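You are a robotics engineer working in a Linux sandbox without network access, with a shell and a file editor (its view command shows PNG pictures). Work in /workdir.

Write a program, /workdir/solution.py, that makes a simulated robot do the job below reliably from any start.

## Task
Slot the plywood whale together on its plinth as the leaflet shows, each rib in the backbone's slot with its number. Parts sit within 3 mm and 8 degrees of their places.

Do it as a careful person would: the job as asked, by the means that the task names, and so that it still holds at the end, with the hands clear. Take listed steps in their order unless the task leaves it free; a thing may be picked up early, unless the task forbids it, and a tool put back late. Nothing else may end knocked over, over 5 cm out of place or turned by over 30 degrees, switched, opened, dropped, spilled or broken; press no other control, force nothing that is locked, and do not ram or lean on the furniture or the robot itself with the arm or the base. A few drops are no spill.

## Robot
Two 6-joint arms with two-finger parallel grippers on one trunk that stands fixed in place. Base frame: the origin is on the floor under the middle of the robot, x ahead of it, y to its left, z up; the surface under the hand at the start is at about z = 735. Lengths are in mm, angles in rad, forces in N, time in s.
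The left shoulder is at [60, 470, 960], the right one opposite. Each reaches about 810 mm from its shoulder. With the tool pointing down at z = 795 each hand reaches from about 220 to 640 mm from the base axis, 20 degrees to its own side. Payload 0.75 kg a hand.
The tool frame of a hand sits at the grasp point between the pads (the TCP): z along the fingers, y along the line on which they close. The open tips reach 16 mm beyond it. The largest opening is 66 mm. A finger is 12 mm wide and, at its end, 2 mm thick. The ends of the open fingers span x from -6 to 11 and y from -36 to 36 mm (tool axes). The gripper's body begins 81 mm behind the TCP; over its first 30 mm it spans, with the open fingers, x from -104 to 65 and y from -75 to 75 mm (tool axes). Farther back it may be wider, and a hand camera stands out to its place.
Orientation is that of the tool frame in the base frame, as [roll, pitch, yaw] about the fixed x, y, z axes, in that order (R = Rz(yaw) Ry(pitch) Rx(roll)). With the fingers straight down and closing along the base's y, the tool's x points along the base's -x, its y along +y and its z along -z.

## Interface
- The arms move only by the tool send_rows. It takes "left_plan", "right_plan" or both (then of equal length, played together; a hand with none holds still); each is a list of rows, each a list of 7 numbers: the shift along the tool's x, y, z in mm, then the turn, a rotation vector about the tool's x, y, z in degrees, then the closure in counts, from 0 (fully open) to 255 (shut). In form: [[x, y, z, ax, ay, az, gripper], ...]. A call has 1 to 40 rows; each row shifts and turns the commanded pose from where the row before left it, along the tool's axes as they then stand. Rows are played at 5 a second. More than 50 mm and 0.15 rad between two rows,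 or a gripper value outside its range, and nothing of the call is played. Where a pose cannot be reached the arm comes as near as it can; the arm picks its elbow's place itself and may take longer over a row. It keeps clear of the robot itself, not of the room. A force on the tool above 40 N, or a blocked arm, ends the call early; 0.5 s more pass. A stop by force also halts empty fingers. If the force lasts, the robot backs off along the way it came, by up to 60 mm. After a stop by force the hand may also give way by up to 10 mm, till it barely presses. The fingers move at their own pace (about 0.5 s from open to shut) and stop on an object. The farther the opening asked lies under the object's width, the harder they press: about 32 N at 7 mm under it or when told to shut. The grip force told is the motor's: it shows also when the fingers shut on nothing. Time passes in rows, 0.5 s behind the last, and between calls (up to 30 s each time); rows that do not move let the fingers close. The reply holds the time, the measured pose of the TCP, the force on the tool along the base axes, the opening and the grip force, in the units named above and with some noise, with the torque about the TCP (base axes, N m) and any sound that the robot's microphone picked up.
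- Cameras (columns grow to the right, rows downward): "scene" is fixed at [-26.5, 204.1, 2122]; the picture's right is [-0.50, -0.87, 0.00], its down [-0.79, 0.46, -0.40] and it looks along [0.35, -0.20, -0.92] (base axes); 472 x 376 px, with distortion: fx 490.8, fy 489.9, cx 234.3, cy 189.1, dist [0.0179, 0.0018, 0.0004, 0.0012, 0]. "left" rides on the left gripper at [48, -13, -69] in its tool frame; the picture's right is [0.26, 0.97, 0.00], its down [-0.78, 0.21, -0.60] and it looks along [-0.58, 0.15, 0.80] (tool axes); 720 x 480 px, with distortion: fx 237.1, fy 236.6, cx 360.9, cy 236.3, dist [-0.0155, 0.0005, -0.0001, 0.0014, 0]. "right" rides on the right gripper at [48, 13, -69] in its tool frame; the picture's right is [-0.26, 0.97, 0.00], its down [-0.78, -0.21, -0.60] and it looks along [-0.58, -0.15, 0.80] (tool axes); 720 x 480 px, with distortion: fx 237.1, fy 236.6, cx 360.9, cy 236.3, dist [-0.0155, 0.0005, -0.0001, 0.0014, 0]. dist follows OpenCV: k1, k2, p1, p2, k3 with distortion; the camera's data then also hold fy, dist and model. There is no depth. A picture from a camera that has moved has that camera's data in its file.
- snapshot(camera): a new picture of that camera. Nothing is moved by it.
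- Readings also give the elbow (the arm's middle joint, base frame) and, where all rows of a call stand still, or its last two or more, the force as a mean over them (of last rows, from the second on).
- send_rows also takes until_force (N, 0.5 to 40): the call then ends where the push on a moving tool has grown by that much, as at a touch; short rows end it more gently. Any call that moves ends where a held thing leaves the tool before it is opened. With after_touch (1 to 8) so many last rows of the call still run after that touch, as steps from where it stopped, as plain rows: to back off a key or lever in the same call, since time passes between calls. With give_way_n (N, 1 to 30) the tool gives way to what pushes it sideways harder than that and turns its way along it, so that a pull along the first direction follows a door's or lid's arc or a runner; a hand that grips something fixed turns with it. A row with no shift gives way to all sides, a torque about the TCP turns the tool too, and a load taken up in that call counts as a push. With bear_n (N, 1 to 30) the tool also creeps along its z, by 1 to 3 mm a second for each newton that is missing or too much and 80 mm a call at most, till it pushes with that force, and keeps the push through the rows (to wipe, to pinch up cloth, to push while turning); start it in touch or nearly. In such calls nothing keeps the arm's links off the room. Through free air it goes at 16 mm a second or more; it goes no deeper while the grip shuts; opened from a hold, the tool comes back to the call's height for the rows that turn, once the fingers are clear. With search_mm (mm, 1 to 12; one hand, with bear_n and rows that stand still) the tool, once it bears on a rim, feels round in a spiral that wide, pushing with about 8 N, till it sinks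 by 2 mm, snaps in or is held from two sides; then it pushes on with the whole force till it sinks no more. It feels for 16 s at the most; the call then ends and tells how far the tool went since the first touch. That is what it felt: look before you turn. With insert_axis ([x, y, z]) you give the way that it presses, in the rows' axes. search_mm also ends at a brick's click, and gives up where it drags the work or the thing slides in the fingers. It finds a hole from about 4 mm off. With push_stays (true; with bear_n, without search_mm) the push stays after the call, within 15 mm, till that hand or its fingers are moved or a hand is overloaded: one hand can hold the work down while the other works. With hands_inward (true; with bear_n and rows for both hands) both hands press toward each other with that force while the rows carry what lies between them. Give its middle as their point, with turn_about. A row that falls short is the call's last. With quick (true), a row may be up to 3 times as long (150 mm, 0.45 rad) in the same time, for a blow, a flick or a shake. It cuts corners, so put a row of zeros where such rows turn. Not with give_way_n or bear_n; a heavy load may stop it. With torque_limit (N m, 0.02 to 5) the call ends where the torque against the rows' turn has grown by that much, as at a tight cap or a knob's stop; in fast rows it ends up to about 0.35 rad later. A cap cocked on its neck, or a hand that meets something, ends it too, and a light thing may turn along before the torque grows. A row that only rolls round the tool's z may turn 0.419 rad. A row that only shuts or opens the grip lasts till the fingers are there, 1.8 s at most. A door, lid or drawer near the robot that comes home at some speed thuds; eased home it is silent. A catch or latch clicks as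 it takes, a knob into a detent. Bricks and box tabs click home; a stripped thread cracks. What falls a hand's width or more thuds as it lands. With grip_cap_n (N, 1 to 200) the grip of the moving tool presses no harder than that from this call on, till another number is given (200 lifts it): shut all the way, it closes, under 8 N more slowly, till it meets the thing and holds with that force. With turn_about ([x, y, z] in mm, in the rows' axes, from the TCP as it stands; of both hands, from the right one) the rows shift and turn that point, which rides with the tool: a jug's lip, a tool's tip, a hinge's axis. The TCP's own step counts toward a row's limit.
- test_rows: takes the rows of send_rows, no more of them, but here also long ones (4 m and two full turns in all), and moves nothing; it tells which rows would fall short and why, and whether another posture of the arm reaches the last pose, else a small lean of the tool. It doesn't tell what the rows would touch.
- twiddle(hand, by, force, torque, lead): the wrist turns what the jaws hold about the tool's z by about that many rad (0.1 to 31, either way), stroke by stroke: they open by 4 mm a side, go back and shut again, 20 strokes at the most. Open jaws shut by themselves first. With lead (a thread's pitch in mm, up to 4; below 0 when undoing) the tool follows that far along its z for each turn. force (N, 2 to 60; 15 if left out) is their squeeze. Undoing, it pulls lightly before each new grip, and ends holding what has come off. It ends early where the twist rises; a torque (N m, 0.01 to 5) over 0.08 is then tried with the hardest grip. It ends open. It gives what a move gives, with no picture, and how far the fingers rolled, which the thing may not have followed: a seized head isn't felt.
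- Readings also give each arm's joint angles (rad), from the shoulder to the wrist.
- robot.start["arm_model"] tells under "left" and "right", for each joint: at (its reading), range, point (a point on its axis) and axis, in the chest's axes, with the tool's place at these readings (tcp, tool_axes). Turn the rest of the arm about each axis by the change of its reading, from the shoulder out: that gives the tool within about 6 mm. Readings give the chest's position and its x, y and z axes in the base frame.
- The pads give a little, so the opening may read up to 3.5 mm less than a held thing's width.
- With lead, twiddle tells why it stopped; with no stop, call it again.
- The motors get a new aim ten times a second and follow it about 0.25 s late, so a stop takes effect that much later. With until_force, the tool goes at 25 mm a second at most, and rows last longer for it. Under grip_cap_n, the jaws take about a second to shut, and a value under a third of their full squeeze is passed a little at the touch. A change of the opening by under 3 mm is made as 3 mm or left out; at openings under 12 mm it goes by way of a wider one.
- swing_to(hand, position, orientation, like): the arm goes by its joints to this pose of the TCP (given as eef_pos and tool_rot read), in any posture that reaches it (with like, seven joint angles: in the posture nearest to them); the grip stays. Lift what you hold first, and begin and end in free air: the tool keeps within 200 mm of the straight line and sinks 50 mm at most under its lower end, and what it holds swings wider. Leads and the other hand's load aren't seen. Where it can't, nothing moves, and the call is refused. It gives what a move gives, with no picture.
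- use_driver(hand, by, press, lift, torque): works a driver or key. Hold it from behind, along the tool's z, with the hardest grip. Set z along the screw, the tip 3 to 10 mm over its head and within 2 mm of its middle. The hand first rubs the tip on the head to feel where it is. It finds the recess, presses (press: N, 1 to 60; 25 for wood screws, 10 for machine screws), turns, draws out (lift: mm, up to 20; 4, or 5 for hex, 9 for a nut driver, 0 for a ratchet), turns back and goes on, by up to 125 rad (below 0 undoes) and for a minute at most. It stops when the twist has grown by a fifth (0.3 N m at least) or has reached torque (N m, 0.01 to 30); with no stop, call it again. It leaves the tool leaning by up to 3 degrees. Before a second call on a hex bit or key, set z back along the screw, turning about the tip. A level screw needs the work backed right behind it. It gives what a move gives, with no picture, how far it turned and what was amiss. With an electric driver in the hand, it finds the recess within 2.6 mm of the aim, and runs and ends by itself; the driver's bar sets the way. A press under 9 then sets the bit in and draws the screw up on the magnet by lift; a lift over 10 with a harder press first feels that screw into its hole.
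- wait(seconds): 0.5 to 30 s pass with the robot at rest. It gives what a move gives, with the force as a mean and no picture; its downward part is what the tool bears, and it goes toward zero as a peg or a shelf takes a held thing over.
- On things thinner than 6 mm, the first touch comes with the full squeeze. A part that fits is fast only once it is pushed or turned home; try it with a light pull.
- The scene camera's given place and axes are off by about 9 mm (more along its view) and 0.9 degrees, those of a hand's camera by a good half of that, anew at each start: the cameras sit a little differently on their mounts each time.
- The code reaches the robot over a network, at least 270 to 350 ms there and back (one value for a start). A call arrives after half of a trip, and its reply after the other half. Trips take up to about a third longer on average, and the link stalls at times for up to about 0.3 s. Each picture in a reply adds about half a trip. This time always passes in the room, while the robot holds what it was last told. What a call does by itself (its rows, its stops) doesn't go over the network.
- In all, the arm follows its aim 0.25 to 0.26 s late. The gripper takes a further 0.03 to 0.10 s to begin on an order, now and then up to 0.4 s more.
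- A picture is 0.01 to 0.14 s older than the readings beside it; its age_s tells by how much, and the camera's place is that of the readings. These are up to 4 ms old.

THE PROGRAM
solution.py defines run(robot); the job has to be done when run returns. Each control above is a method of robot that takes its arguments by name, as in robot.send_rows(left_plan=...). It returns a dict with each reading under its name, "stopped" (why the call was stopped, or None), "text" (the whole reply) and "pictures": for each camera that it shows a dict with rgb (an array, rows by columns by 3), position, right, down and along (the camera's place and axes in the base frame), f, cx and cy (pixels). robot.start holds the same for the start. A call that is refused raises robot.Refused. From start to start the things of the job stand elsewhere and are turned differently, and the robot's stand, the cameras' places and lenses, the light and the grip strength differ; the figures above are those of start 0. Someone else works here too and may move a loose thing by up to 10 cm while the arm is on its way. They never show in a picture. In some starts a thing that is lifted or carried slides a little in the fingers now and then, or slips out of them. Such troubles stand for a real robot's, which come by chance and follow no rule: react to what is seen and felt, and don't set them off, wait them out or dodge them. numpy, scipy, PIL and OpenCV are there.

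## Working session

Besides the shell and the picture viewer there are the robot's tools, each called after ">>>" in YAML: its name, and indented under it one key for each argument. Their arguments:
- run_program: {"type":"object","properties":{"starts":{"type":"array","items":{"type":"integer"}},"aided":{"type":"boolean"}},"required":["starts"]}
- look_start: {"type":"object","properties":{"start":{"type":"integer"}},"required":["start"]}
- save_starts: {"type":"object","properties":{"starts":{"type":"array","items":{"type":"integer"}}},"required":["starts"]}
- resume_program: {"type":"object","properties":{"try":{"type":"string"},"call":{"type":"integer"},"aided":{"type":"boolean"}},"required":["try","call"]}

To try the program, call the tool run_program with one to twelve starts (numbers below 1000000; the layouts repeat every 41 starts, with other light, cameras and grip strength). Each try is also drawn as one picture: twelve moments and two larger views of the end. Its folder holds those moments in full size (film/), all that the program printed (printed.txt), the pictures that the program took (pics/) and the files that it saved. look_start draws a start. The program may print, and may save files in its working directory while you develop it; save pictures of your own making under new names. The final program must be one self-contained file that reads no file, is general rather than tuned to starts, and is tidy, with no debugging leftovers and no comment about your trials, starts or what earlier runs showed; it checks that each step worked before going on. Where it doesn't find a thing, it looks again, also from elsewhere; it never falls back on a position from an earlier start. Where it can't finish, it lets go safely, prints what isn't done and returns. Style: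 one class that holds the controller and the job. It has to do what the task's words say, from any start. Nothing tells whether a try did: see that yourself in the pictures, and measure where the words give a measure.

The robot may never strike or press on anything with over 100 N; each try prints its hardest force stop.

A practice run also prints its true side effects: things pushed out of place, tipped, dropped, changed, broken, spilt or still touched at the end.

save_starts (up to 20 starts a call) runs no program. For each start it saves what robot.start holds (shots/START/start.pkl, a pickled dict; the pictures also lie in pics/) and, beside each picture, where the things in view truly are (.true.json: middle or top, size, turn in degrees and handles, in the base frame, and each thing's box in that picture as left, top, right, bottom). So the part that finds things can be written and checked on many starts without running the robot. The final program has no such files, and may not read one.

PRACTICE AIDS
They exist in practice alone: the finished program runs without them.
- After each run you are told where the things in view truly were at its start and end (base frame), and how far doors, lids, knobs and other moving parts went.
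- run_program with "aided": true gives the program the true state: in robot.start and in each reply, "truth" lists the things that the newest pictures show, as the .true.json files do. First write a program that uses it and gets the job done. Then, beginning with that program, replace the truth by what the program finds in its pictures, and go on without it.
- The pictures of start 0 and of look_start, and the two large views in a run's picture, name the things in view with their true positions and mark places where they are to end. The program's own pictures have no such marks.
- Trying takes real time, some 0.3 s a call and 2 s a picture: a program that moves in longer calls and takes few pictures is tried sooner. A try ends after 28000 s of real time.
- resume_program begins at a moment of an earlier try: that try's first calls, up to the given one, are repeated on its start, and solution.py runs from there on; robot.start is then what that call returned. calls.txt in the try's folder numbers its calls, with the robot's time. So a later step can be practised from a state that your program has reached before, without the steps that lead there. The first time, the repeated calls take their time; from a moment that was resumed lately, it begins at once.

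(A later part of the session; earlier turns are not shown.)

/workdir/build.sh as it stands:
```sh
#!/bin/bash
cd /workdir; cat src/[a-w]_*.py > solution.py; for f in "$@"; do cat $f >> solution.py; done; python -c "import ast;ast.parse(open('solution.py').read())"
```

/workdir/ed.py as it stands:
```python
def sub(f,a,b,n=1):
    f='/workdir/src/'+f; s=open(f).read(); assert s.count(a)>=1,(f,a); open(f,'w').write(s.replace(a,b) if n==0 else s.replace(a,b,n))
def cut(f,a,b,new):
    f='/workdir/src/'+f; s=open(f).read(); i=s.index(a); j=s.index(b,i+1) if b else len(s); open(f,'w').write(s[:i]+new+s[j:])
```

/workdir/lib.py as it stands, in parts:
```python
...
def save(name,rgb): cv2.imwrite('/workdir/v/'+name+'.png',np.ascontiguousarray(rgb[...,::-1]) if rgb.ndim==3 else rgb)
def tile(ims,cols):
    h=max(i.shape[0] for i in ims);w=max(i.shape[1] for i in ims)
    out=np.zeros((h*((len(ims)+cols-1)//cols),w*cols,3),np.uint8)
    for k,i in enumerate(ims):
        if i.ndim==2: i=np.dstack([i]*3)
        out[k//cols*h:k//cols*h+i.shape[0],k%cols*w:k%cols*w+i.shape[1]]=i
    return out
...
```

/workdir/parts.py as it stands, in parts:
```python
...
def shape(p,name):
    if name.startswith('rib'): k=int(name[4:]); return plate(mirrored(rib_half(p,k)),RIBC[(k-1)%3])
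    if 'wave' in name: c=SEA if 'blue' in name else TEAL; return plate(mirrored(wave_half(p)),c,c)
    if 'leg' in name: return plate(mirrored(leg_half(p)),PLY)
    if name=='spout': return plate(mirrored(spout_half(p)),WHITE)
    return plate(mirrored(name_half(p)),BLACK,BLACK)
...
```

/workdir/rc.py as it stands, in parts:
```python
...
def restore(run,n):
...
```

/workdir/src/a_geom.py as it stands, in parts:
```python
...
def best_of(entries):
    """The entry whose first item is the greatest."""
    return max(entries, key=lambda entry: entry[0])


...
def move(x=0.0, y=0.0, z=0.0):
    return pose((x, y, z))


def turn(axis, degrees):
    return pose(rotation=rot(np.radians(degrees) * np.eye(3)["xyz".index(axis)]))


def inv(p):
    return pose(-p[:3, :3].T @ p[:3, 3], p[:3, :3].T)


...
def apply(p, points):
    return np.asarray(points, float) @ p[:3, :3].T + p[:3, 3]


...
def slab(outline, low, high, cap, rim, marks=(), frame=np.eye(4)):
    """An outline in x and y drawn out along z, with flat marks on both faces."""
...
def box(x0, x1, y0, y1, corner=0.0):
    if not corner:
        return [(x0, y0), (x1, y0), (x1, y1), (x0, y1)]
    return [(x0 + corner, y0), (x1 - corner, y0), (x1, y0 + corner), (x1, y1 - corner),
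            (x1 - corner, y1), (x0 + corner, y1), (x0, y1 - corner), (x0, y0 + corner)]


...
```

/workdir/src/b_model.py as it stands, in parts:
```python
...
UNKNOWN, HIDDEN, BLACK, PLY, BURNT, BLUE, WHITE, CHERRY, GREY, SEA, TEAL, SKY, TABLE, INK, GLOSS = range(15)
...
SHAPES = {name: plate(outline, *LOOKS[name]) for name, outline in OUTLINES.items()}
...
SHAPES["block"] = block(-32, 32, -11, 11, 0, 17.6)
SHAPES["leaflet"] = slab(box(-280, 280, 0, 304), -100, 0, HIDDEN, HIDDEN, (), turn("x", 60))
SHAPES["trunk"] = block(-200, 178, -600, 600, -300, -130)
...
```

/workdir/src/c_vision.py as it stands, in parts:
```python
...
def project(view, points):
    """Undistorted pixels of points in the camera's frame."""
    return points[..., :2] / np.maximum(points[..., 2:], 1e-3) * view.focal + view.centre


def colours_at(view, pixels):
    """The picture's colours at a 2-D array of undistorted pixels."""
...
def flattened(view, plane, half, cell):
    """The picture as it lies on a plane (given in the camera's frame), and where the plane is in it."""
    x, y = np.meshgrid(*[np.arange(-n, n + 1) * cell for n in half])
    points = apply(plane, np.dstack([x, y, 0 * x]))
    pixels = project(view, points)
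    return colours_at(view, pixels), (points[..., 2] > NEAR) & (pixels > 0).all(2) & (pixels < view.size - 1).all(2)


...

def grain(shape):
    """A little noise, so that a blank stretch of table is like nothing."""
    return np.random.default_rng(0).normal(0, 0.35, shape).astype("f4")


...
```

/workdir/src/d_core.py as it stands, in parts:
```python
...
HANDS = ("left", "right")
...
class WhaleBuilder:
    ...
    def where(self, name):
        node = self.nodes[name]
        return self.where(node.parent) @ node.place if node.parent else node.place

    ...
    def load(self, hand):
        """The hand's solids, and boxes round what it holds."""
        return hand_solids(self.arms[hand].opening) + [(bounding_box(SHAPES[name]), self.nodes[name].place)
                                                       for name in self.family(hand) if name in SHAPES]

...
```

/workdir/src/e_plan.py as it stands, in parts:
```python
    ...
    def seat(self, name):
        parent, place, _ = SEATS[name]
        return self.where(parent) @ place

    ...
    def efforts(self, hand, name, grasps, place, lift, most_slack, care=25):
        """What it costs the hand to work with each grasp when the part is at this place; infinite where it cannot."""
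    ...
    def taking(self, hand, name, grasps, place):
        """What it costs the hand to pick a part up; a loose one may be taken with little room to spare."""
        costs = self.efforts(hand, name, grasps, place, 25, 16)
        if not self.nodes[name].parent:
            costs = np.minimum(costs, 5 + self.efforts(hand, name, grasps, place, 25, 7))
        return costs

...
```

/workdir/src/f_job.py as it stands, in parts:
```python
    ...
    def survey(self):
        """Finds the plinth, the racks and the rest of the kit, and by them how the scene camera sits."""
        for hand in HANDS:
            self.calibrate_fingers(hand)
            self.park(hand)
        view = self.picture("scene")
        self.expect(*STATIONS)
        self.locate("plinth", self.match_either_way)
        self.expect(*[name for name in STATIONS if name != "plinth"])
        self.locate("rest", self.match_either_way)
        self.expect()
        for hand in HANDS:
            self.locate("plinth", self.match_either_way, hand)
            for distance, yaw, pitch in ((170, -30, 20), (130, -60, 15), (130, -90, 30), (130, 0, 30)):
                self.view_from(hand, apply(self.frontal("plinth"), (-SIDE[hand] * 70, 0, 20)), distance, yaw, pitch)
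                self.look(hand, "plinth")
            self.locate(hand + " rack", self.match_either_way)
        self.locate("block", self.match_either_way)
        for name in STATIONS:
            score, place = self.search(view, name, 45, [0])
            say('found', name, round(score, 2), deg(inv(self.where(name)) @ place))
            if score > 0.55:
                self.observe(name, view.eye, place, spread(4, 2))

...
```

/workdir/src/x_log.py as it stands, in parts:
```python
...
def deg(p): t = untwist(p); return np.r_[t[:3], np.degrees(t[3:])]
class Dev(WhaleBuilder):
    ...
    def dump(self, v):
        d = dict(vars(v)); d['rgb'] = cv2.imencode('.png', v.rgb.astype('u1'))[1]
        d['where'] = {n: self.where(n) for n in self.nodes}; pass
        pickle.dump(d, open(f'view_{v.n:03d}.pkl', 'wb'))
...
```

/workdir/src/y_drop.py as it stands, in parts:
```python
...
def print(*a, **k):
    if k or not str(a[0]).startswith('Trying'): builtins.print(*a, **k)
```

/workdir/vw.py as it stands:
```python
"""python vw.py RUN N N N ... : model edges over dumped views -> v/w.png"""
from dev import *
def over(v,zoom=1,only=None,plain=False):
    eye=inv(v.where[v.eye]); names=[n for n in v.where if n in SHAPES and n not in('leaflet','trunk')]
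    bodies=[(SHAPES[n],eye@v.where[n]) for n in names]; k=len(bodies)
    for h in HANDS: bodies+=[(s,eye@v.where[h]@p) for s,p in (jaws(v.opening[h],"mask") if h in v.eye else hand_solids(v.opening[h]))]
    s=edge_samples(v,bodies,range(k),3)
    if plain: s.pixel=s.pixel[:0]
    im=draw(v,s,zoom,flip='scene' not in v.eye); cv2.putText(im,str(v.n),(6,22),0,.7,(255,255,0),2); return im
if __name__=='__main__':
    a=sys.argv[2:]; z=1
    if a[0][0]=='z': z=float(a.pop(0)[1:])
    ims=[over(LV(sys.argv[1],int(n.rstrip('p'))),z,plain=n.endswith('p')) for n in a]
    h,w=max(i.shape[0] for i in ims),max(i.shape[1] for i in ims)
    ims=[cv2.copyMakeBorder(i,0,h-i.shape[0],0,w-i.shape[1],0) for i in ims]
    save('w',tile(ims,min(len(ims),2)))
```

>>> run_program:
  starts: [32,36,38,40]
  aided: true

```text
start 32: the program ran to its end; ended at 2231 s after 1138 calls; force stops 0; side effects: none; picture: runs/050_start32/film.png
truly, at the start (base frame, mm): slotted plinth middle [485.0, -49.0, 745.0], turned -84.0 degrees; plywood leg middle [698.0, 335.0, 782.0], turned -77.0 degrees; plywood leg middle [716.0, -421.0, 782.0], turned -96.0 degrees; blue wave middle [436.0, 272.0, 757.0], turned -77.0 degrees; teal wave middle [501.0, -399.0, 757.0], turned -96.0 degrees; black name plate middle [448.0, -393.0, 756.0], turned -96.0 degrees; beige rib middle [499.0, 240.0, 772.0], turned -77.0 degrees; blue rib middle [552.0, 252.0, 776.0], turned -77.0 degrees; white flipper rib middle [593.0, 309.0, 779.0], turned -77.0 degrees; beige rib middle [657.0, 277.0, 780.0], turned -77.0 degrees; blue rib middle [635.0, 367.0, 779.0], turned -77.0 degrees; white rib middle [530.0, 342.0, 778.0], turned -77.0 degrees; beige rib middle [658.0, -461.0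, 775.0], turned -96.0 degrees; blue rib middle [667.0, -369.0, 772.0], turned -96.0 degrees; white rib middle [614.0, -364.0, 769.0], turned -96.0 degrees; beige rib middle [550.0, -450.0, 766.0], turned -96.0 degrees
truly, at the end (base frame, mm): slotted plinth middle [459.0, -59.0, 745.0], turned -86.0 degrees; plywood leg middle [453.0, 29.0, 786.0], turned -176.0 degrees; plywood leg middle [461.0, -91.0, 786.0], turned 4.0 degrees; blue wave middle [500.0, 22.0, 761.0], turned 94.0 degrees; teal wave middle [510.0, -134.0, 761.0], turned -86.0 degrees; black name plate middle [413.0, -122.0, 760.0], turned -86.0 degrees; beige rib middle [449.0, 89.0, 826.0], turned 4.0 degrees; blue rib middle [450.0, 65.0, 827.0], turned 4.0 degrees; white flipper rib middle [452.0, 41.0, 827.0], turned 4.0 degrees; beige rib middle [453.0, 18.0, 827.0], turned 4.0 degrees; blue rib middle [456.0, -7.0, 827.0], turned 3.0 degrees; white rib middle [457.0, -30.0, 827.0], turned 4.0 degrees; beige rib middle [459.0, -54.0, 827.0], turned 4.0 degrees; blue rib middle [667.0, -369.0, 772.0], turned -96.0 degrees; white rib middle [614.0, -364.0, 769.0], turned -96.0 degrees; beige rib middle [551.0, -450.0, 766.0], turned -96.0 degrees
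Trying again: no hand could bring the rib 8 to its seat from where it lay
Trying again: no hand could bring the rib 8 to its seat from where it lay
Trying again: no hand could bring the rib 8 to its seat from where it lay
Trying again: no hand could bring the rib 8 to its seat from where it lay
Trying again: no hand could bring the rib 8 to its seat from where it lay
Trying again: no hand could bring the rib 8 to its seat from where it lay
Not in place: rib 8, rib 9, rib 10, rib 11, rib 12, fluke, spout.

start 36: the program ran to its end; ended at 3112 s after 1738 calls; force stops 0; side effects: none; picture: runs/050_start36/film.png
truly, at the start (base frame, mm): slotted plinth middle [427.0, 163.0, 745.0], turned -98.0 degrees; plywood leg middle [610.0, 476.0, 782.0], turned -96.0 degrees; plywood leg middle [636.0, -205.0, 782.0], turned -83.0 degrees; blue wave middle [341.0, 503.0, 757.0], turned -96.0 degrees; teal wave middle [421.0, -230.0, 757.0], turned -83.0 degrees; black name plate middle [367.0, -236.0, 756.0], turned -83.0 degrees; beige rib middle [391.0, 452.0, 772.0], turned -96.0 degrees; blue rib middle [444.0, 446.0, 776.0], turned -96.0 degrees; white flipper rib middle [502.0, 487.0, 779.0], turned -96.0 degrees; beige rib middle [552.0, 436.0, 780.0], turned -96.0 degrees; blue rib middle [561.0, 527.0, 779.0], turned -96.0 degrees; white rib middle [453.0, 538.0, 778.0], turned -96.0 degrees; beige rib middle [587.0, -257.0, 775.0], turned -83.0 degrees; blue rib middle [577.0, -165.0, 772.0], turned -83.0 degrees; white rib middle [523.0, -172.0, 769.0], turned -83.0 degrees; beige rib middle [480.0, -269.0, 766.0], turned -83.0 degrees
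truly, at the end (base frame, mm): slotted plinth middle [427.0, 163.0, 745.0], turned -97.0 degrees; plywood leg middle [439.0, 250.0, 786.0], turned -7.0 degrees; plywood leg middle [423.0, 131.0, 786.0], turned -7.0 degrees; blue wave middle [484.0, 234.0, 761.0], turned -97.0 degrees; teal wave middle [464.0, 80.0, 761.0], turned -97.0 degrees; black name plate middle [370.0, 110.0, 760.0], turned -98.0 degrees; beige rib middle [447.0, 309.0, 826.0], turned 173.0 degrees; blue rib middle [444.0, 286.0, 827.0], turned -7.0 degrees; white flipper rib middle [441.0, 262.0, 827.0], turned 173.0 degrees; beige rib middle [438.0, 238.0, 827.0], turned 172.0 degrees; blue rib middle [435.0, 214.0, 827.0], turned -7.0 degrees; white rib middle [431.0, 191.0, 827.0], turned 173.0 degrees; beige rib middle [428.0, 167.0, 827.0], turned -6.0 degrees; blue rib middle [425.0, 143.0, 826.0], turned -7.0 degrees; white rib middle [422.0, 119.0, 826.0], turned -7.0 degrees; beige rib middle [419.0, 95.0, 827.0], turned 173.0 degrees
The whale is built.

start 38: the program ran to its end; ended at 3140 s after 1640 calls; force stops 0; side effects: none; picture: runs/050_start38/film.png
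truly, at the start (base frame, mm): slotted plinth middle [367.0, -31.0, 745.0], turned -93.0 degrees; plywood leg middle [594.0, 410.0, 782.0], turned -79.0 degrees; plywood leg middle [571.0, -420.0, 782.0], turned -106.0 degrees; blue wave middle [329.0, 357.0, 757.0], turned -79.0 degrees; teal wave middle [363.0, -362.0, 757.0], turned -106.0 degrees; black name plate middle [311.0, -347.0, 756.0], turned -106.0 degrees; beige rib middle [391.0, 323.0, 772.0], turned -79.0 degrees; blue rib middle [444.0, 333.0, 776.0], turned -79.0 degrees; white flipper rib middle [488.0, 389.0, 779.0], turned -79.0 degrees; beige rib middle [550.0, 354.0, 780.0], turned -79.0 degrees; blue rib middle [532.0, 445.0, 779.0], turned -79.0 degrees; white rib middle [426.0, 423.0, 778.0], turned -79.0 degrees; beige rib middle [507.0, -450.0, 775.0], turned -106.0 degrees; blue rib middle [532.0, -361.0, 772.0], turned -106.0 degrees; white rib middle [480.0, -347.0, 769.0], turned -106.0 degrees; beige rib middle [403.0, -421.0, 766.0], turned -106.0 degrees
truly, at the end (base frame, mm): slotted plinth middle [368.0, -31.0, 745.0], turned -93.0 degrees; plywood leg middle [366.0, -63.0, 786.0], turned 177.0 degrees; blue wave middle [418.0, 45.0, 761.0], turned 88.0 degrees; teal wave middle [411.0, -111.0, 761.0], turned 87.0 degrees; black name plate middle [315.0, -89.0, 760.0], turned -93.0 degrees; beige rib middle [375.0, 117.0, 826.0], turned -2.0 degrees; blue rib middle [374.0, 93.0, 827.0], turned 178.0 degrees; white flipper rib middle [373.0, 69.0, 827.0], turned -3.0 degrees; beige rib middle [372.0, 45.0, 827.0], turned -3.0 degrees; blue rib middle [371.0, 21.0, 827.0], turned -4.0 degrees; white rib middle [370.0, -3.0, 827.0], turned 177.0 degrees; beige rib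 middle [368.0, -27.0, 827.0], turned 178.0 degrees; blue rib middle [367.0, -51.0, 826.0], turned 177.0 degrees; white rib middle [366.0, -75.0, 826.0], turned 178.0 degrees; beige rib middle [365.0, -99.0, 827.0], turned 177.0 degrees; blue rib middle [364.0, -123.0, 828.0], turned 177.0 degrees
Trying again: the right arm stopped short: out of reach
The whale is built.

start 40: the program ran to its end; ended at 3149 s after 1642 calls; force stops 0; side effects: none; picture: runs/050_start40/film.png
truly, at the start (base frame, mm): slotted plinth middle [376.0, 40.0, 745.0], turned -92.0 degrees; plywood leg middle [612.0, 462.0, 782.0], turned -73.0 degrees; plywood leg middle [629.0, -324.0, 782.0], turned -86.0 degrees; blue wave middle [354.0, 383.0, 757.0], turned -73.0 degrees; teal wave middle [413.0, -338.0, 757.0], turned -86.0 degrees; black name plate middle [359.0, -341.0, 756.0], turned -86.0 degrees; beige rib middle [419.0, 355.0, 772.0], turned -73.0 degrees; blue rib middle [471.0, 370.0, 776.0], turned -73.0 degrees; white flipper rib middle [509.0, 430.0, 779.0], turned -73.0 degrees; beige rib middle [574.0, 402.0, 780.0], turned -73.0 degrees; blue rib middle [547.0, 490.0, 779.0], turned -73.0 degrees; white rib middle [444.0, 458.0, 778.0], turned -73.0 degrees; beige rib middle [578.0, -373.0, 775.0], turned -86.0 degrees; blue rib middle [572.0, -281.0, 772.0], turned -86.0 degrees; white rib middle [518.0, -285.0, 769.0], turned -86.0 degrees; beige rib middle [470.0, -380.0, 766.0], turned -86.0 degrees
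truly, at the end (base frame, mm): slotted plinth middle [376.0, 40.0, 745.0], turned -92.0 degrees; plywood leg middle [380.0, 128.0, 786.0], turned -2.0 degrees; plywood leg middle [375.0, 8.0, 786.0], turned 178.0 degrees; blue wave middle [427.0, 116.0, 761.0], turned 88.0 degrees; teal wave middle [420.0, -40.0, 761.0], turned 88.0 degrees; black name plate middle [324.0, -18.0, 760.0], turned -92.0 degrees; beige rib middle [382.0, 188.0, 826.0], turned 178.0 degrees; blue rib middle [381.0, 164.0, 827.0], turned -2.0 degrees; white flipper rib middle [380.0, 140.0, 827.0], turned 178.0 degrees; beige rib middle [379.0, 116.0, 827.0], turned -2.0 degrees; blue rib middle [379.0, 92.0, 827.0], turned -2.0 degrees; white rib middle [378.0, 68.0, 827.0], turned 178.0 degrees; beige rib middle [376.0, 44.0, 827.0], turned 177.0 degrees; blue rib middle [376.0, 21.0, 826.0], turned 178.0 degrees; white rib middle [375.0, -4.0, 826.0], turned -2.0 degrees; beige rib middle [374.0, -28.0, 827.0], turned 178.0 degrees
Trying again: the fingers do not get to the fluke
The whale is built.
```

```bash
cd /workdir; export OMP_NUM_THREADS=1; cat rc.py | head -20; cat > t_.py <<'EOF'
from rc import *
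import glob
run='050_start32'; n=len(glob.glob(f'runs/{run}/view_*.pkl'))-1
b,v=restore(run,n); b.missing=set()
for k in ('plinth','rest','leaflet','right rack','rib 8'): print(k,deg(b.where(k)))
print('rib 8 in leaflet',deg(inv(b.where('leaflet'))@b.where('rib 8')))
G=b.grasps['rib 8']
for h in HANDS: print(h,'take',np.isfinite(b.taking(h,'rib 8',G,b.where('rib 8'))).sum(),'seat',np.isfinite(b.efforts(h,'rib 8',G,b.seat('rib 8'),30,7)).sum())
b.nodes['leaflet'].place=move(300)@b.where('leaflet')
for h in HANDS: print('without leaflet',h,'take',np.isfinite(b.taking(h,'rib 8',G,b.where('rib 8'))).sum())
EOF
python t_.py; grep -B22 -A3 "TROUBLE in grip" runs/050_start40/log.txt | cut -c1-190;  grep -B6 -A1 "TROUBLE" runs/050_start38/log.txt | cut -c1-260
```

```text
"""python rc.py RUN NAME N...: recognise offline"""
from vw import *
def restore(run,n):
    v=LV(run,n); k=n
    while not hasattr(LV(run,k),'before'): k-=1
    u=LV(run,k); b=WhaleBuilder.__new__(WhaleBuilder); b.arms=u.before[1]; b.recall(u.before[0]); b.missing=set()
    if k!=n:
        for h,arm in b.arms.items():
            arm.reading=b.reading_for(h,v.where[h]); nd=b.nodes[h]; nd.place,nd.basis=true_tool(arm,arm.reading,nd.errors); b.loosen(h,spread(.7,.3)); arm.opening=v.opening[h]
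        for m,nd in b.nodes.items():
            if m in SHAPES and nd.parent in HANDS and apart(b.where(m),v.where[m])>10: nd.parent=None
        for m,nd in b.nodes.items():
            if m in SHAPES: nd.place=inv(v.where[nd.parent])@v.where[m] if nd.parent else v.where[m]
    return b,v
if __name__=='__main__':
    name=sys.argv[2]; ims=[]
    for n in sys.argv[3:]:
        b,v=restore(sys.argv[1],int(n)); p=b.where(name); b.missing.add(name)
        ok=b.recognise(v,name,p[:2,3]); print(n,ok,b.nodes[name].parent,deg(b.where(name)))
        v.where={k:b.where(k) for k in b.nodes}; ims.append(over(v))
plinth [457.22 -56.13 735.     0.     0.   -85.68]
rest [613.9  -73.79 735.     0.     0.   -89.43]
leaflet [643.1  -77.2  735.     0.     0.   -89.82]
right rack [ 584.33 -404.31  735.     -0.     -0.    -95.42]
rib 8 [ 668.97 -365.87  738.99    0.16    0.91  -95.57]
rib 8 in leaflet [288.75  24.98   3.99  -0.47   0.68  -5.74]
r t 2745.9 at [241.4 -39.  835.1] lag [  1  -9  -2  14  -4 -11] sag [  1   6  -2  13  -4 -10] F [0.4, 1.6, 2.8] op 46.8  
r t 2747.4 at [239.4 -41.1 818.4] lag [ 1 -4 -4 14 -2 -9] sag [ 1  9  0 13 -4 -8] F [-1.2, -1.3, 1.7] op 46.8  
r t 2748.9 at [239.2 -41.  809. ] lag [ 0 -7 -6 13  0 -6] sag [ 1  7  1 14 -3 -7] F [0.0, 0.5, 2.4] op 46.8  
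r t 2750.4 at [239.4 -41.2 795.1] lag [ 1 -6 -4 11 -2 -3] sag [ 1  8  2 13 -3 -6] F [0.0, 1.9, 1.6] op 46.8  
  reg 297 right camera fluke:149/149 moved [ 0.4   1.43  0.51 -0.14 -0.09  0.23]
   shares
 > advance right 7
r t 2752.6 at [239.3 -40.6 791. ] lag [ 0 -5 -7  9  3 -4] sag [ 1  8  1 12 -2 -6] F [0.4, 0.5, 3.2] op 46.8  
r t 2754.0 at [239.  -40.9 785.1] lag [ 0 -6 -5 10  0 -6] sag [ 1  8  1 12 -2 -6] F [0.7, 1.0, 2.8] op 46.8  
r t 2755.6 at [239.2 -40.8 779.8] lag [  0  -4 -10   9   8  -6] sag [ 1  8  0 11 -1 -6] F [-0.4, -0.4, 3.6] op 46.8  
  reg 298 right camera fluke:163/164 moved [-0.11  0.41 -0.22  0.18 -0.05  0.07]
   shares
 > advance right 4
r t 2757.8 at [239.6 -41.1 776.9] lag [  1  -4 -10  11   9  -7] sag [ 1  8  0 11 -1 -6] F [-0.4, 0.8, 1.7] op 46.8  
r t 2759.5 at [239.6 -41.4 772.8] lag [  1  -2 -11  10   9  -6] sag [ 1  8  0 11 -1 -6] F [-0.9, 0.8, 3.1] op 46.8  
r t 2761.0 at [239.5 -41.4 769.3] lag [ 1 -2 -9 12  7 -8] sag [ 1  8  0 11 -1 -6] F [-0.4, -0.2, 2.5] op 46.8  
  reg 299 right camera fluke:187/187 moved [ 0.02  0.23 -0.05  0.05 -0.02  0.07]
   shares
 > advance right 3
r t 2763.1 at [239.5 -41.6 769.1] lag [ 1 -8 -9 11 13 -8] sag [ 1  8  0 11 -1 -6] F [-1.1, -1.3, 2.1] op 46.8  
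r t 2764.6 at [239.5 -41.8 768.9] lag [  1 -11 -11  12  20  -8] sag [ 1  8  0 11 -1 -6] F [0.7, -0.5, 1.9] op 46.8  
r t 2766.1 at [239.5 -42.  768.7] lag [  1 -14 -11  12  24  -8] sag [ 1  8  0 11 -1 -6] F [-0.1, -0.1, 2.0] op 46.8  
!! TROUBLE in grip Trouble the fingers do not get to the fluke
 > clear_hands
 > back_off right 30 50
r t 2767.8 at [238.9 -43.3 771. ] lag [  0   9 -10  12  26  -6] sag [ 1  8  0 11 -1 -6] F [-0.5, -1.3, -2.8] op 46.8  
r t 2761.5 at [ 230.9 -113.9  770.3] lag [  1   0 -10  16   7  -9] sag [ 0 13 -2 15  6 -8] F [-0.4, 0.7, 2.7] op 47.0  
  reg 298 right camera fluke:211/211 moved [-0.05  0.21  0.08  0.11 -0.03 -0.  ]
   shares
 > advance right 3
r t 2763.5 at [ 230.8 -114.1  769.4] lag [  1  -2 -11  15  10  -8] sag [ 0 13 -2 15  6 -8] F [0.5, 0.7, 2.0] op 47.0  
r t 2764.6 at [ 230.7 -114.3  769.2] lag [0 0 0 0 0 0] sag [ 0 13 -2 15  6 -8] F [0.1, 0.2, 2.7] op 47.0  ["right hand out of reach, approached as far as the arm can: row 1 (row 1: the arm would meet the robot's body; short by 3.0 mm and 0.0 rad)"]
!! TROUBLE in advance Trouble the right arm stopped short: out of reach
 > clear_handsTraceback (most recent call last):
  File "/workdir/t_.py", line 7, in <module>
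    G=b.grasps['rib 8']
      ^^^^^^^^
AttributeError: 'WhaleBuilder' object has no attribute 'grasps'
```

```bash
cd /workdir; sed -n '/def back_off/,$p' src/d_core.py
```

```text
    def back_off(self, hand, careful, farther=45):
        """Draws the hand out of its work, in small strides for the first stretch."""
        arm, start = self.arms[hand], self.where(hand)
        way, arm.way_out = arm.way_out, None
        self.relax(hand)
        self.advance(hand, PAD, move(*(careful * way)) @ start @ PAD, way, 6, False)
        self.steer(hand, PAD, raised(arm, move(*((careful + farther) * way)) @ start, 0) @ PAD, way)

    def margin(self, hand, tool):
        return reach_margin(self.arms[hand], self.reading_for(hand, tool))

    def obstacles(self, hand, ignore=()):
        """What a hand may run into: points all over the things, and the big convex things."""
        names = [name for name in self.nodes if name in SHAPES and name not in [*ignore, *self.family(hand)]]
        points = [apply(self.where(name), SKIN_POINTS[name]) for name in names]
        other = OTHER[hand]
        if other not in ignore:
            points.append(apply(self.where(other), hand_points(self.arms[other].opening)))
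        return np.vstack(points), [(SHAPES[name], self.where(name)) for name in names if name in CONVEX]

    def load(self, hand):
        """The hand's solids, and boxes round what it holds."""
        return hand_solids(self.arms[hand].opening) + [(bounding_box(SHAPES[name]), self.nodes[name].place)
                                                       for name in self.family(hand) if name in SHAPES]

    @staticmethod
    def clearance(solids, tool, obstacles):
        """How far solids that ride on the tool stay from the table and the obstacles."""
        points, convex = obstacles
        points = apply(inv(tool), points)
        own = np.vstack([apply(place, shape.points) for shape, place in solids])
        points = points[((points > own.min(0) - 40) & (points < own.max(0) + 40)).all(1)]
        corners = apply(tool, own)
        return min(40, corners[:, 2].min() - TABLE_TOP,
                   *[gap(shape, apply(inv(place), points)) for shape, place in solids],
                   *[gap(shape, apply(inv(place), corners)) for shape, place in convex])

    def route(self, hand, tool):
        """A way to a pose through free air: up, over with all joints turning evenly, and down; or None.

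        Where a long load has no room to swing, the way bows toward the robot.
        """
        arm, solids, obstacles = self.arms[hand], self.load(hand), self.obstacles(hand)
        carried = np.vstack([np.zeros((0, 3)),
                             *[apply(self.nodes[name].place, EDGE_POINTS[name]) for name in self.held_by(hand)]])
        ends = arm.command, self.reading_for(hand, tool)
        routes = []
        for bow, height in product((0, 70, 140), (0, 30, 60, 100, 150, 220)):
            top = min(end[2, 3] for end in ends) + height
            first, last = [within_limits(arm, joints_for(arm, raised(arm, end, max(top - end[2, 3], 0))))
                           for end in ends]
            over = [move(-bow * np.sin(np.pi * share)) @ tool_at(arm, first + share * (last - first))
                    for share in np.linspace(0, 1, int(abs(last - first).max() / 0.08) + 6)]
            path = [ends[0], between(ends[0], over[0], 0.5), *over, between(over[-1], ends[1], 0.5), ends[1]]
            room = min(min(self.clearance(solids, self.tool_for(hand, step), obstacles), link_room(arm, step, carried))
                       + max(0, 25 - min(apart(step, end) for end in ends) / 2) for step in path)
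            routes.append((room - bow / 20, path))
            if room > 30:
                break
        room, path = best_of(routes)
        self.route_info = len(routes), round(room)  # dev
        return path if room >= 15 else None

    def travel(self, hand, tool, opening=None):
        path = self.route(hand, tool)
        if path is None:
            raise Trouble(f"the {hand} hand finds no free way")
        self.play(hand, path, opening, 40, free=True)

    def calibrate_fingers(self, hand):
        """Finds how the camera sits by the fingers' outline against the room."""
        self.travel(hand, facing((450, SIDE[hand] * 400, 1130), 0, pitch=50))
        views, fits = [], []
        for opening in (19, 40, 66):
            self.play(hand, [], opening, still=5)
            views.append(self.picture(hand))
        before = self.remember()
        for along, order in product((-20, -10, 0, 10, 20), (views[::-1], views)):
            self.attach(hand + " camera", hand, self.arms[hand].mount @ move(z=along), spread(4, 0.5))
            fits.append((np.mean([share_met(self.register(view, [hand]).hit) for view in order]), self.remember()))
            self.recall(before)
        share, memory = best_of(fits)
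        say('fingers', hand, np.round([fit[0] for fit in fits], 2))
        if share < 0.75:
            raise Trouble(f"the {hand} camera does not show its fingers as it should")
        self.recall(memory)
```

```bash
cd /workdir; export OMP_NUM_THREADS=1; cat > lf.py <<'EOF'
from rc import *
import glob
def scenes():
    for d in sorted(glob.glob('runs/047_*')+glob.glob('runs/050_*')+glob.glob('runs/039_*')+glob.glob('runs/046_*')):
        run=d.split('/')[1]
        try:
            v=next(v for v in (LV(run,n) for n in range(4,12)) if v.eye=='scene camera')
            w=next(u for u in (LV(run,n) for n in range(20,60)) if abs(u.where['scene camera']-v.where['scene camera']).max()>1e-6 and 'block' in u.where and 'hand' != 0 and u.n>30).where
        except Exception as e: print(run,repr(e)); continue
        yield run,v,w
if __name__=='__main__':
    S=list(scenes()); pickle.dump(S,open('/tmp/scenes.pkl','wb')); ims=[]
    for run,v,w in S:
        rest=w['rest']@turn('z',180 if w['rest'][0,1]<0 else 0)
        p,ins=flattened(v,inv(w['scene camera'])@rest@move(0,110),(130,60),3)
        im=np.ascontiguousarray((255*(p/255)**.7).astype('u1')[::-1]); y=60+round((110-28)/3); cv2.line(im,(130-93,y),(130+93,y),(255,0,0),1); cv2.putText(im,run[9:],(4,14),0,.5,(0,255,0),1); ims.append(im)
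    save('w',tile(ims,6))
EOF
python lf.py; grep "===== fluke" runs/050_start{38,40}/log.txt runs/047*/log.txt | cut -c1-200
```

```text
039_start20 FileNotFoundError(2, 'No such file or directory')
039_start21 FileNotFoundError(2, 'No such file or directory')
039_start22 FileNotFoundError(2, 'No such file or directory')
039_start23 FileNotFoundError(2, 'No such file or directory')
039_start24 FileNotFoundError(2, 'No such file or directory')
039_start25 FileNotFoundError(2, 'No such file or directory')
039_start26 FileNotFoundError(2, 'No such file or directory')
039_start27 FileNotFoundError(2, 'No such file or directory')
039_start28 FileNotFoundError(2, 'No such file or directory')
039_start29 FileNotFoundError(2, 'No such file or directory')
039_start30 FileNotFoundError(2, 'No such file or directory')
runs/050_start38/log.txt:===== fluke [('right', array([ -1.49,  -4.08,  -1.17, -94.92,  15.07, -16.74]), np.float64(35.833245875642795))]
runs/050_start38/log.txt:===== fluke [('right', array([  0.  ,  -4.34,  -1.14, -96.  ,  -0.  ,  -0.  ]), np.float64(35.833245875642795))]
runs/050_start40/log.txt:===== fluke [('right', array([  0. ,  -2.5,  -1.6, -90. ,  -0. ,  -0. ]), np.float64(35.4))]
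runs/050_start40/log.txt:===== fluke [('right', array([  0.  ,  -4.34,  -1.14, -96.  ,  -0.  ,  -0.  ]), np.float64(35.833245875642795))]
runs/047_start250/log.txt:===== fluke [('right', array([  0.86,  -2.35,  -1.6 , -89.  , -15.69,  15.69]), np.float64(35.4))]
runs/047_start251/log.txt:===== fluke [('right', array([  0.86,  -2.35,  -1.6 , -89.  , -15.69,  15.69]), np.float64(35.4))]
runs/047_start253/log.txt:===== fluke [('right', array([   0.86,   -2.35,   -1.6 ,   20.53, -116.4 , -116.4 ]), np.float64(35.4))]
runs/047_start254/log.txt:===== fluke [('right', array([   0.  ,   -4.65,   -0.61, -102.  ,   -0.  ,   -0.  ]), np.float64(35.873895210883276))]
runs/047_start258/log.txt:===== fluke [('right', array([  1.49,  -4.08,  -2.03, -83.08, -16.27,  14.65]), np.float64(35.833245875642795))]
runs/047_start263/log.txt:===== fluke [('right', array([  0.86,  -2.35,  -1.6 , -89.  , -15.69,  15.69]), np.float64(35.4))]
runs/047_start266/log.txt:===== fluke [('right', array([  2.81,  -3.33,  -1.95, -80.3 , -32.46,  29.23]), np.float64(35.833245875642795))]
runs/047_start267/log.txt:===== fluke [('right', array([  0.  ,  -2.5 ,  -1.6 ,  -0.  , 127.28, 127.28]), np.float64(35.4))]
runs/047_start269/log.txt:===== fluke [('right', array([   0.86,   -2.35,   -1.6 ,   20.53, -116.4 , -116.4 ]), np.float64(35.4))]
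runs/047_start270/log.txt:===== fluke [('left', array([  0.  ,  -2.5 ,  -1.6 ,  -0.  , 127.28, 127.28]), np.float64(35.4))]
runs/047_start273/log.txt:===== fluke [('right', array([  0. ,  -2.5,  -1.6, -90. ,  -0. ,  -0. ]), np.float64(35.4))]
runs/047_start275/log.txt:===== fluke [('right', array([  0. ,  -2.5,  -1.6, -90. ,  -0. ,  -0. ]), np.float64(35.4))]
```

View /workdir/v/w.png

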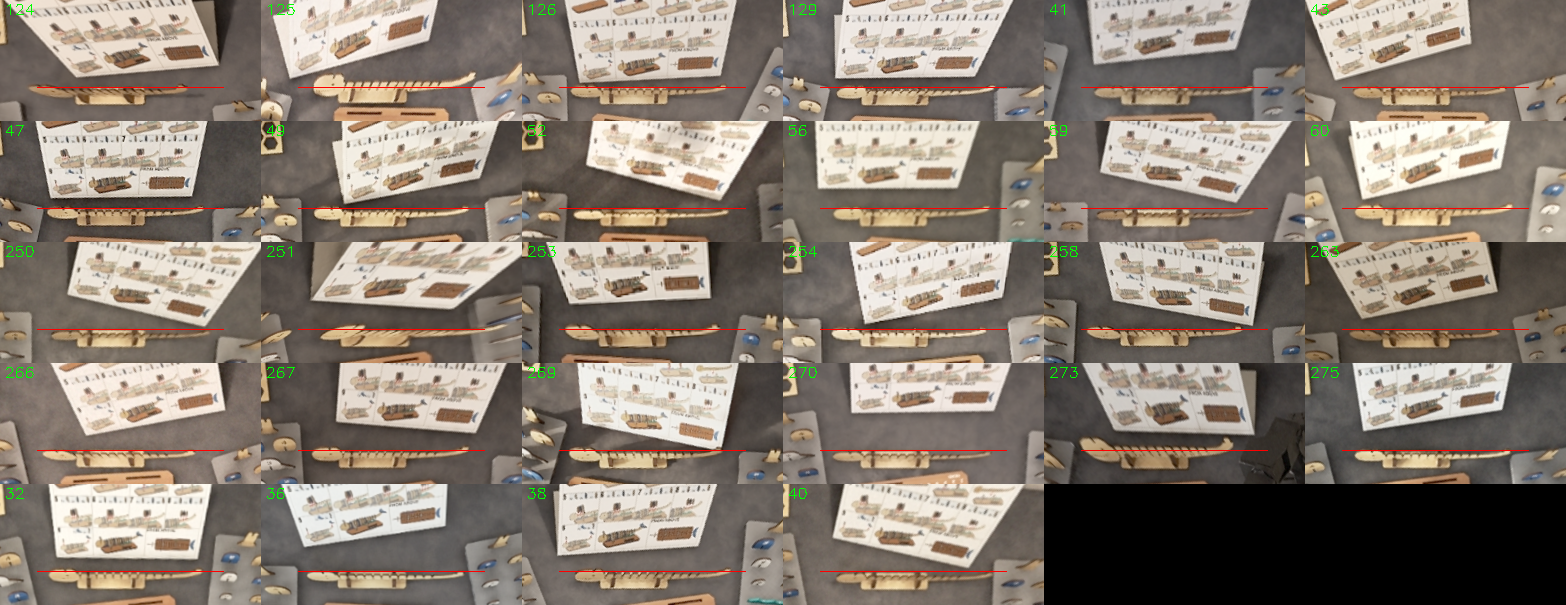

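```bash
cd /workdir; export OMP_NUM_THREADS=1; grep -n "leaflet" src/*.py | cut -c1-170; grep -n "def hand_points" -A8 src/b_model.py; cat > e_.py <<'EOF'
from ed import *
sub('c_vision.py','''def grain(shape):''','''def leaflet_foot(view, eye, guess):
    """Where the white leaflet stands on the dark table, about a guess; gives the likeness and the foot's middle."""
    cell, half, fits = 3, np.array([130, 35]), []
    model = np.pad(np.ones((4, round(LEAFLET_WIDTH / cell)), "f4"), ((4, 0), (10, 10)))
    for angle in np.arange(-21, 22, 1.5):
        plane = guess @ turn("z", angle)
        white = flattened(view, inv(eye) @ plane, half, cell)[0].min(2)
        _, score, _, at = cv2.minMaxLoc(cv2.matchTemplate(white, model, cv2.TM_CCOEFF))
        met = white[at[1]:at[1] + model.shape[0], at[0]:at[0] + model.shape[1]]
        middle = plane @ move(*(at + (np.array(model.shape[::-1]) - 1) / 2 - half) * cell)
        fits.append((score, np.corrcoef(met.ravel(), model.ravel())[0, 1], middle))
    return best_of(fits)[1:]


def grain(shape):''')
sub('b_model.py','''SHAPES["leaflet"] = slab(box(-280, 280, 0, 304), -100, 0, HIDDEN, HIDDEN, (), turn("x", 60))''','''LEAFLET_WIDTH = 430
SHAPES["leaflet"] = slab(box(-LEAFLET_WIDTH / 2 - 15, LEAFLET_WIDTH / 2 + 15, 0, 304), -100, 0, HIDDEN, HIDDEN, (),
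                         move(y=-12) @ turn("x", 60))''')
EOF
python e_.py; ./build.sh src/x_log.py; cat > t_.py <<'EOF'
from rc import *
S=pickle.load(open('/tmp/scenes.pkl','rb')); ims=[]; out={}
for run,v,w in S:
    rest=w['rest']@turn('z',180 if w['rest'][0,1]<0 else 0)
    sc,pl=leaflet_foot(v,w['scene camera'],rest@move(0,85)); out[run]=pl
    print(run,round(sc,2),deg(inv(rest)@pl)[[0,1,5]].round(),deg(pl)[[0,1,5]].round())
    im=(255*(colours_at(v,np.dstack(np.meshgrid(*map(range,v.size))))/255)**.7).astype('u1')
    px=project(v,apply(inv(w['scene camera'])@pl@turn('x',60),np.array([(-215,0,0),(215,0,0),(215,304,0),(-215,304,0)],float)))
    im=cv2.resize(im,None,fx=1.5,fy=1.5); px=px*1.5
    cv2.polylines(im,[(px*16).astype('i4')],True,(255,0,0),1,cv2.LINE_AA,4); x,y=np.clip(px.mean(0)-130,0,np.array(im.shape[1::-1])-260).astype(int); im=np.ascontiguousarray(im[y:y+260,x:x+260]); cv2.putText(im,run[9:],(4,14),0,.5,(0,255,0),1); ims.append(im)
pickle.dump(out,open('/tmp/leaf.pkl','wb')); save('w',tile(ims,7))
EOF
python t_.py
```

```text
src/a_geom.py:1:"""Slots the plywood whale together on its plinth, in the leaflet's order.
src/b_model.py:117:SHAPES["leaflet"] = slab(box(-280, 280, 0, 304), -100, 0, HIDDEN, HIDDEN, (), turn("x", 60))
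src/b_model.py:119:CONVEX = ("plinth", "left rack", "right rack", "leaflet", "trunk")
src/b_model.py:128:# Where each part belongs, in the leaflet's order, and how far above that it meets the mouths of its slots.
src/d_core.py:143:        bodies = [(name, SHAPES[name], self.where(name)) for name in self.nodes if name in SHAPES and name != "leaflet"]
src/e_plan.py:109:        obstacles = self.obstacles(hand, [name, OTHER[hand], "leaflet"])
src/f_job.py:137:        """Puts things where the search for them begins, their parts in them and the leaflet behind the rest."""
src/f_job.py:145:        self.attach("leaflet", None, self.frontal("rest") @ move(0, 28), np.zeros(6))
177:def hand_points(opening):
178-    return np.vstack([apply(place, edge_points(shape, 8)) for shape, place in hand_solids(opening)])
179-
180-
181-# ---------------------------------------------------------------- ways to hold a part
182-
183-def face_anchors(name):
184-    """Points of a part that the fingers may aim at, each with a cost."""
185-    if name == "backbone":
046_start124 0.95 [49. 78.  5.] [748.  -5. -85.]
046_start125 0.94 [-95. 114.  15.] [683.  43. -75.]
046_start126 0.95 [-7. 53.  3.] [680. -25. -88.]
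046_start129 0.91 [-23.  59.   2.] [627.  -2. -89.]
046_start41 0.93 [-28. 123.   6.] [668. -26. -80.]
046_start43 0.95 [-96. 107.  15.] [675.  44. -75.]
046_start47 0.88 [-26.  65.   2.] [634.   1. -89.]
046_start49 0.9 [67. 84. 11.] [595.   3. -79.]
046_start52 0.87 [  6. 107. -15.] [ 704.   65. -104.]
046_start56 0.94 [-75.  89.   0.] [668. 137. -95.]
046_start59 0.92 [-17.  93. -12.] [ 677.   17. -101.]
046_start60 0.92 [ -7. 103.  14.] [672. -65. -82.]
047_start250 0.95 [ 19.  85. -14.] [760.  47. -99.]
047_start251 0.94 [-20. 103.  -3.] [724.  -1. -95.]
047_start253 0.95 [-38. 115.   3.] [766. 106. -82.]
047_start254 0.94 [61. 86. 10.] [597.  10. -79.]
047_start258 0.97 [ 23.  79. -10.] [768.  70. -99.]
047_start263 0.91 [-22. 100.  12.] [785.  80. -81.]
047_start266 0.96 [ 74. 112.  10.] [712.  28. -81.]
047_start267 0.96 [46. 98. -5.] [719. -15. -96.]
047_start269 0.86 [ -2.  72. -11.] [684. 124. -91.]
047_start270 0.93 [ 28. 144.   2.] [685. 134. -92.]
047_start273 0.94 [27. 83. -2.] [ 705. -122.  -92.]
047_start275 0.95 [ -5. 119.   9.] [730. -63. -80.]
050_start32 0.92 [-9. 68.  0.] [683. -66. -90.]
050_start36 0.94 [-50. 133.   9.] [705. 147. -86.]
050_start38 0.9 [-70.  93.   4.] [596.  15. -96.]
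050_start40 0.94 [-37.  85. -12.] [642.  52. -96.]
```

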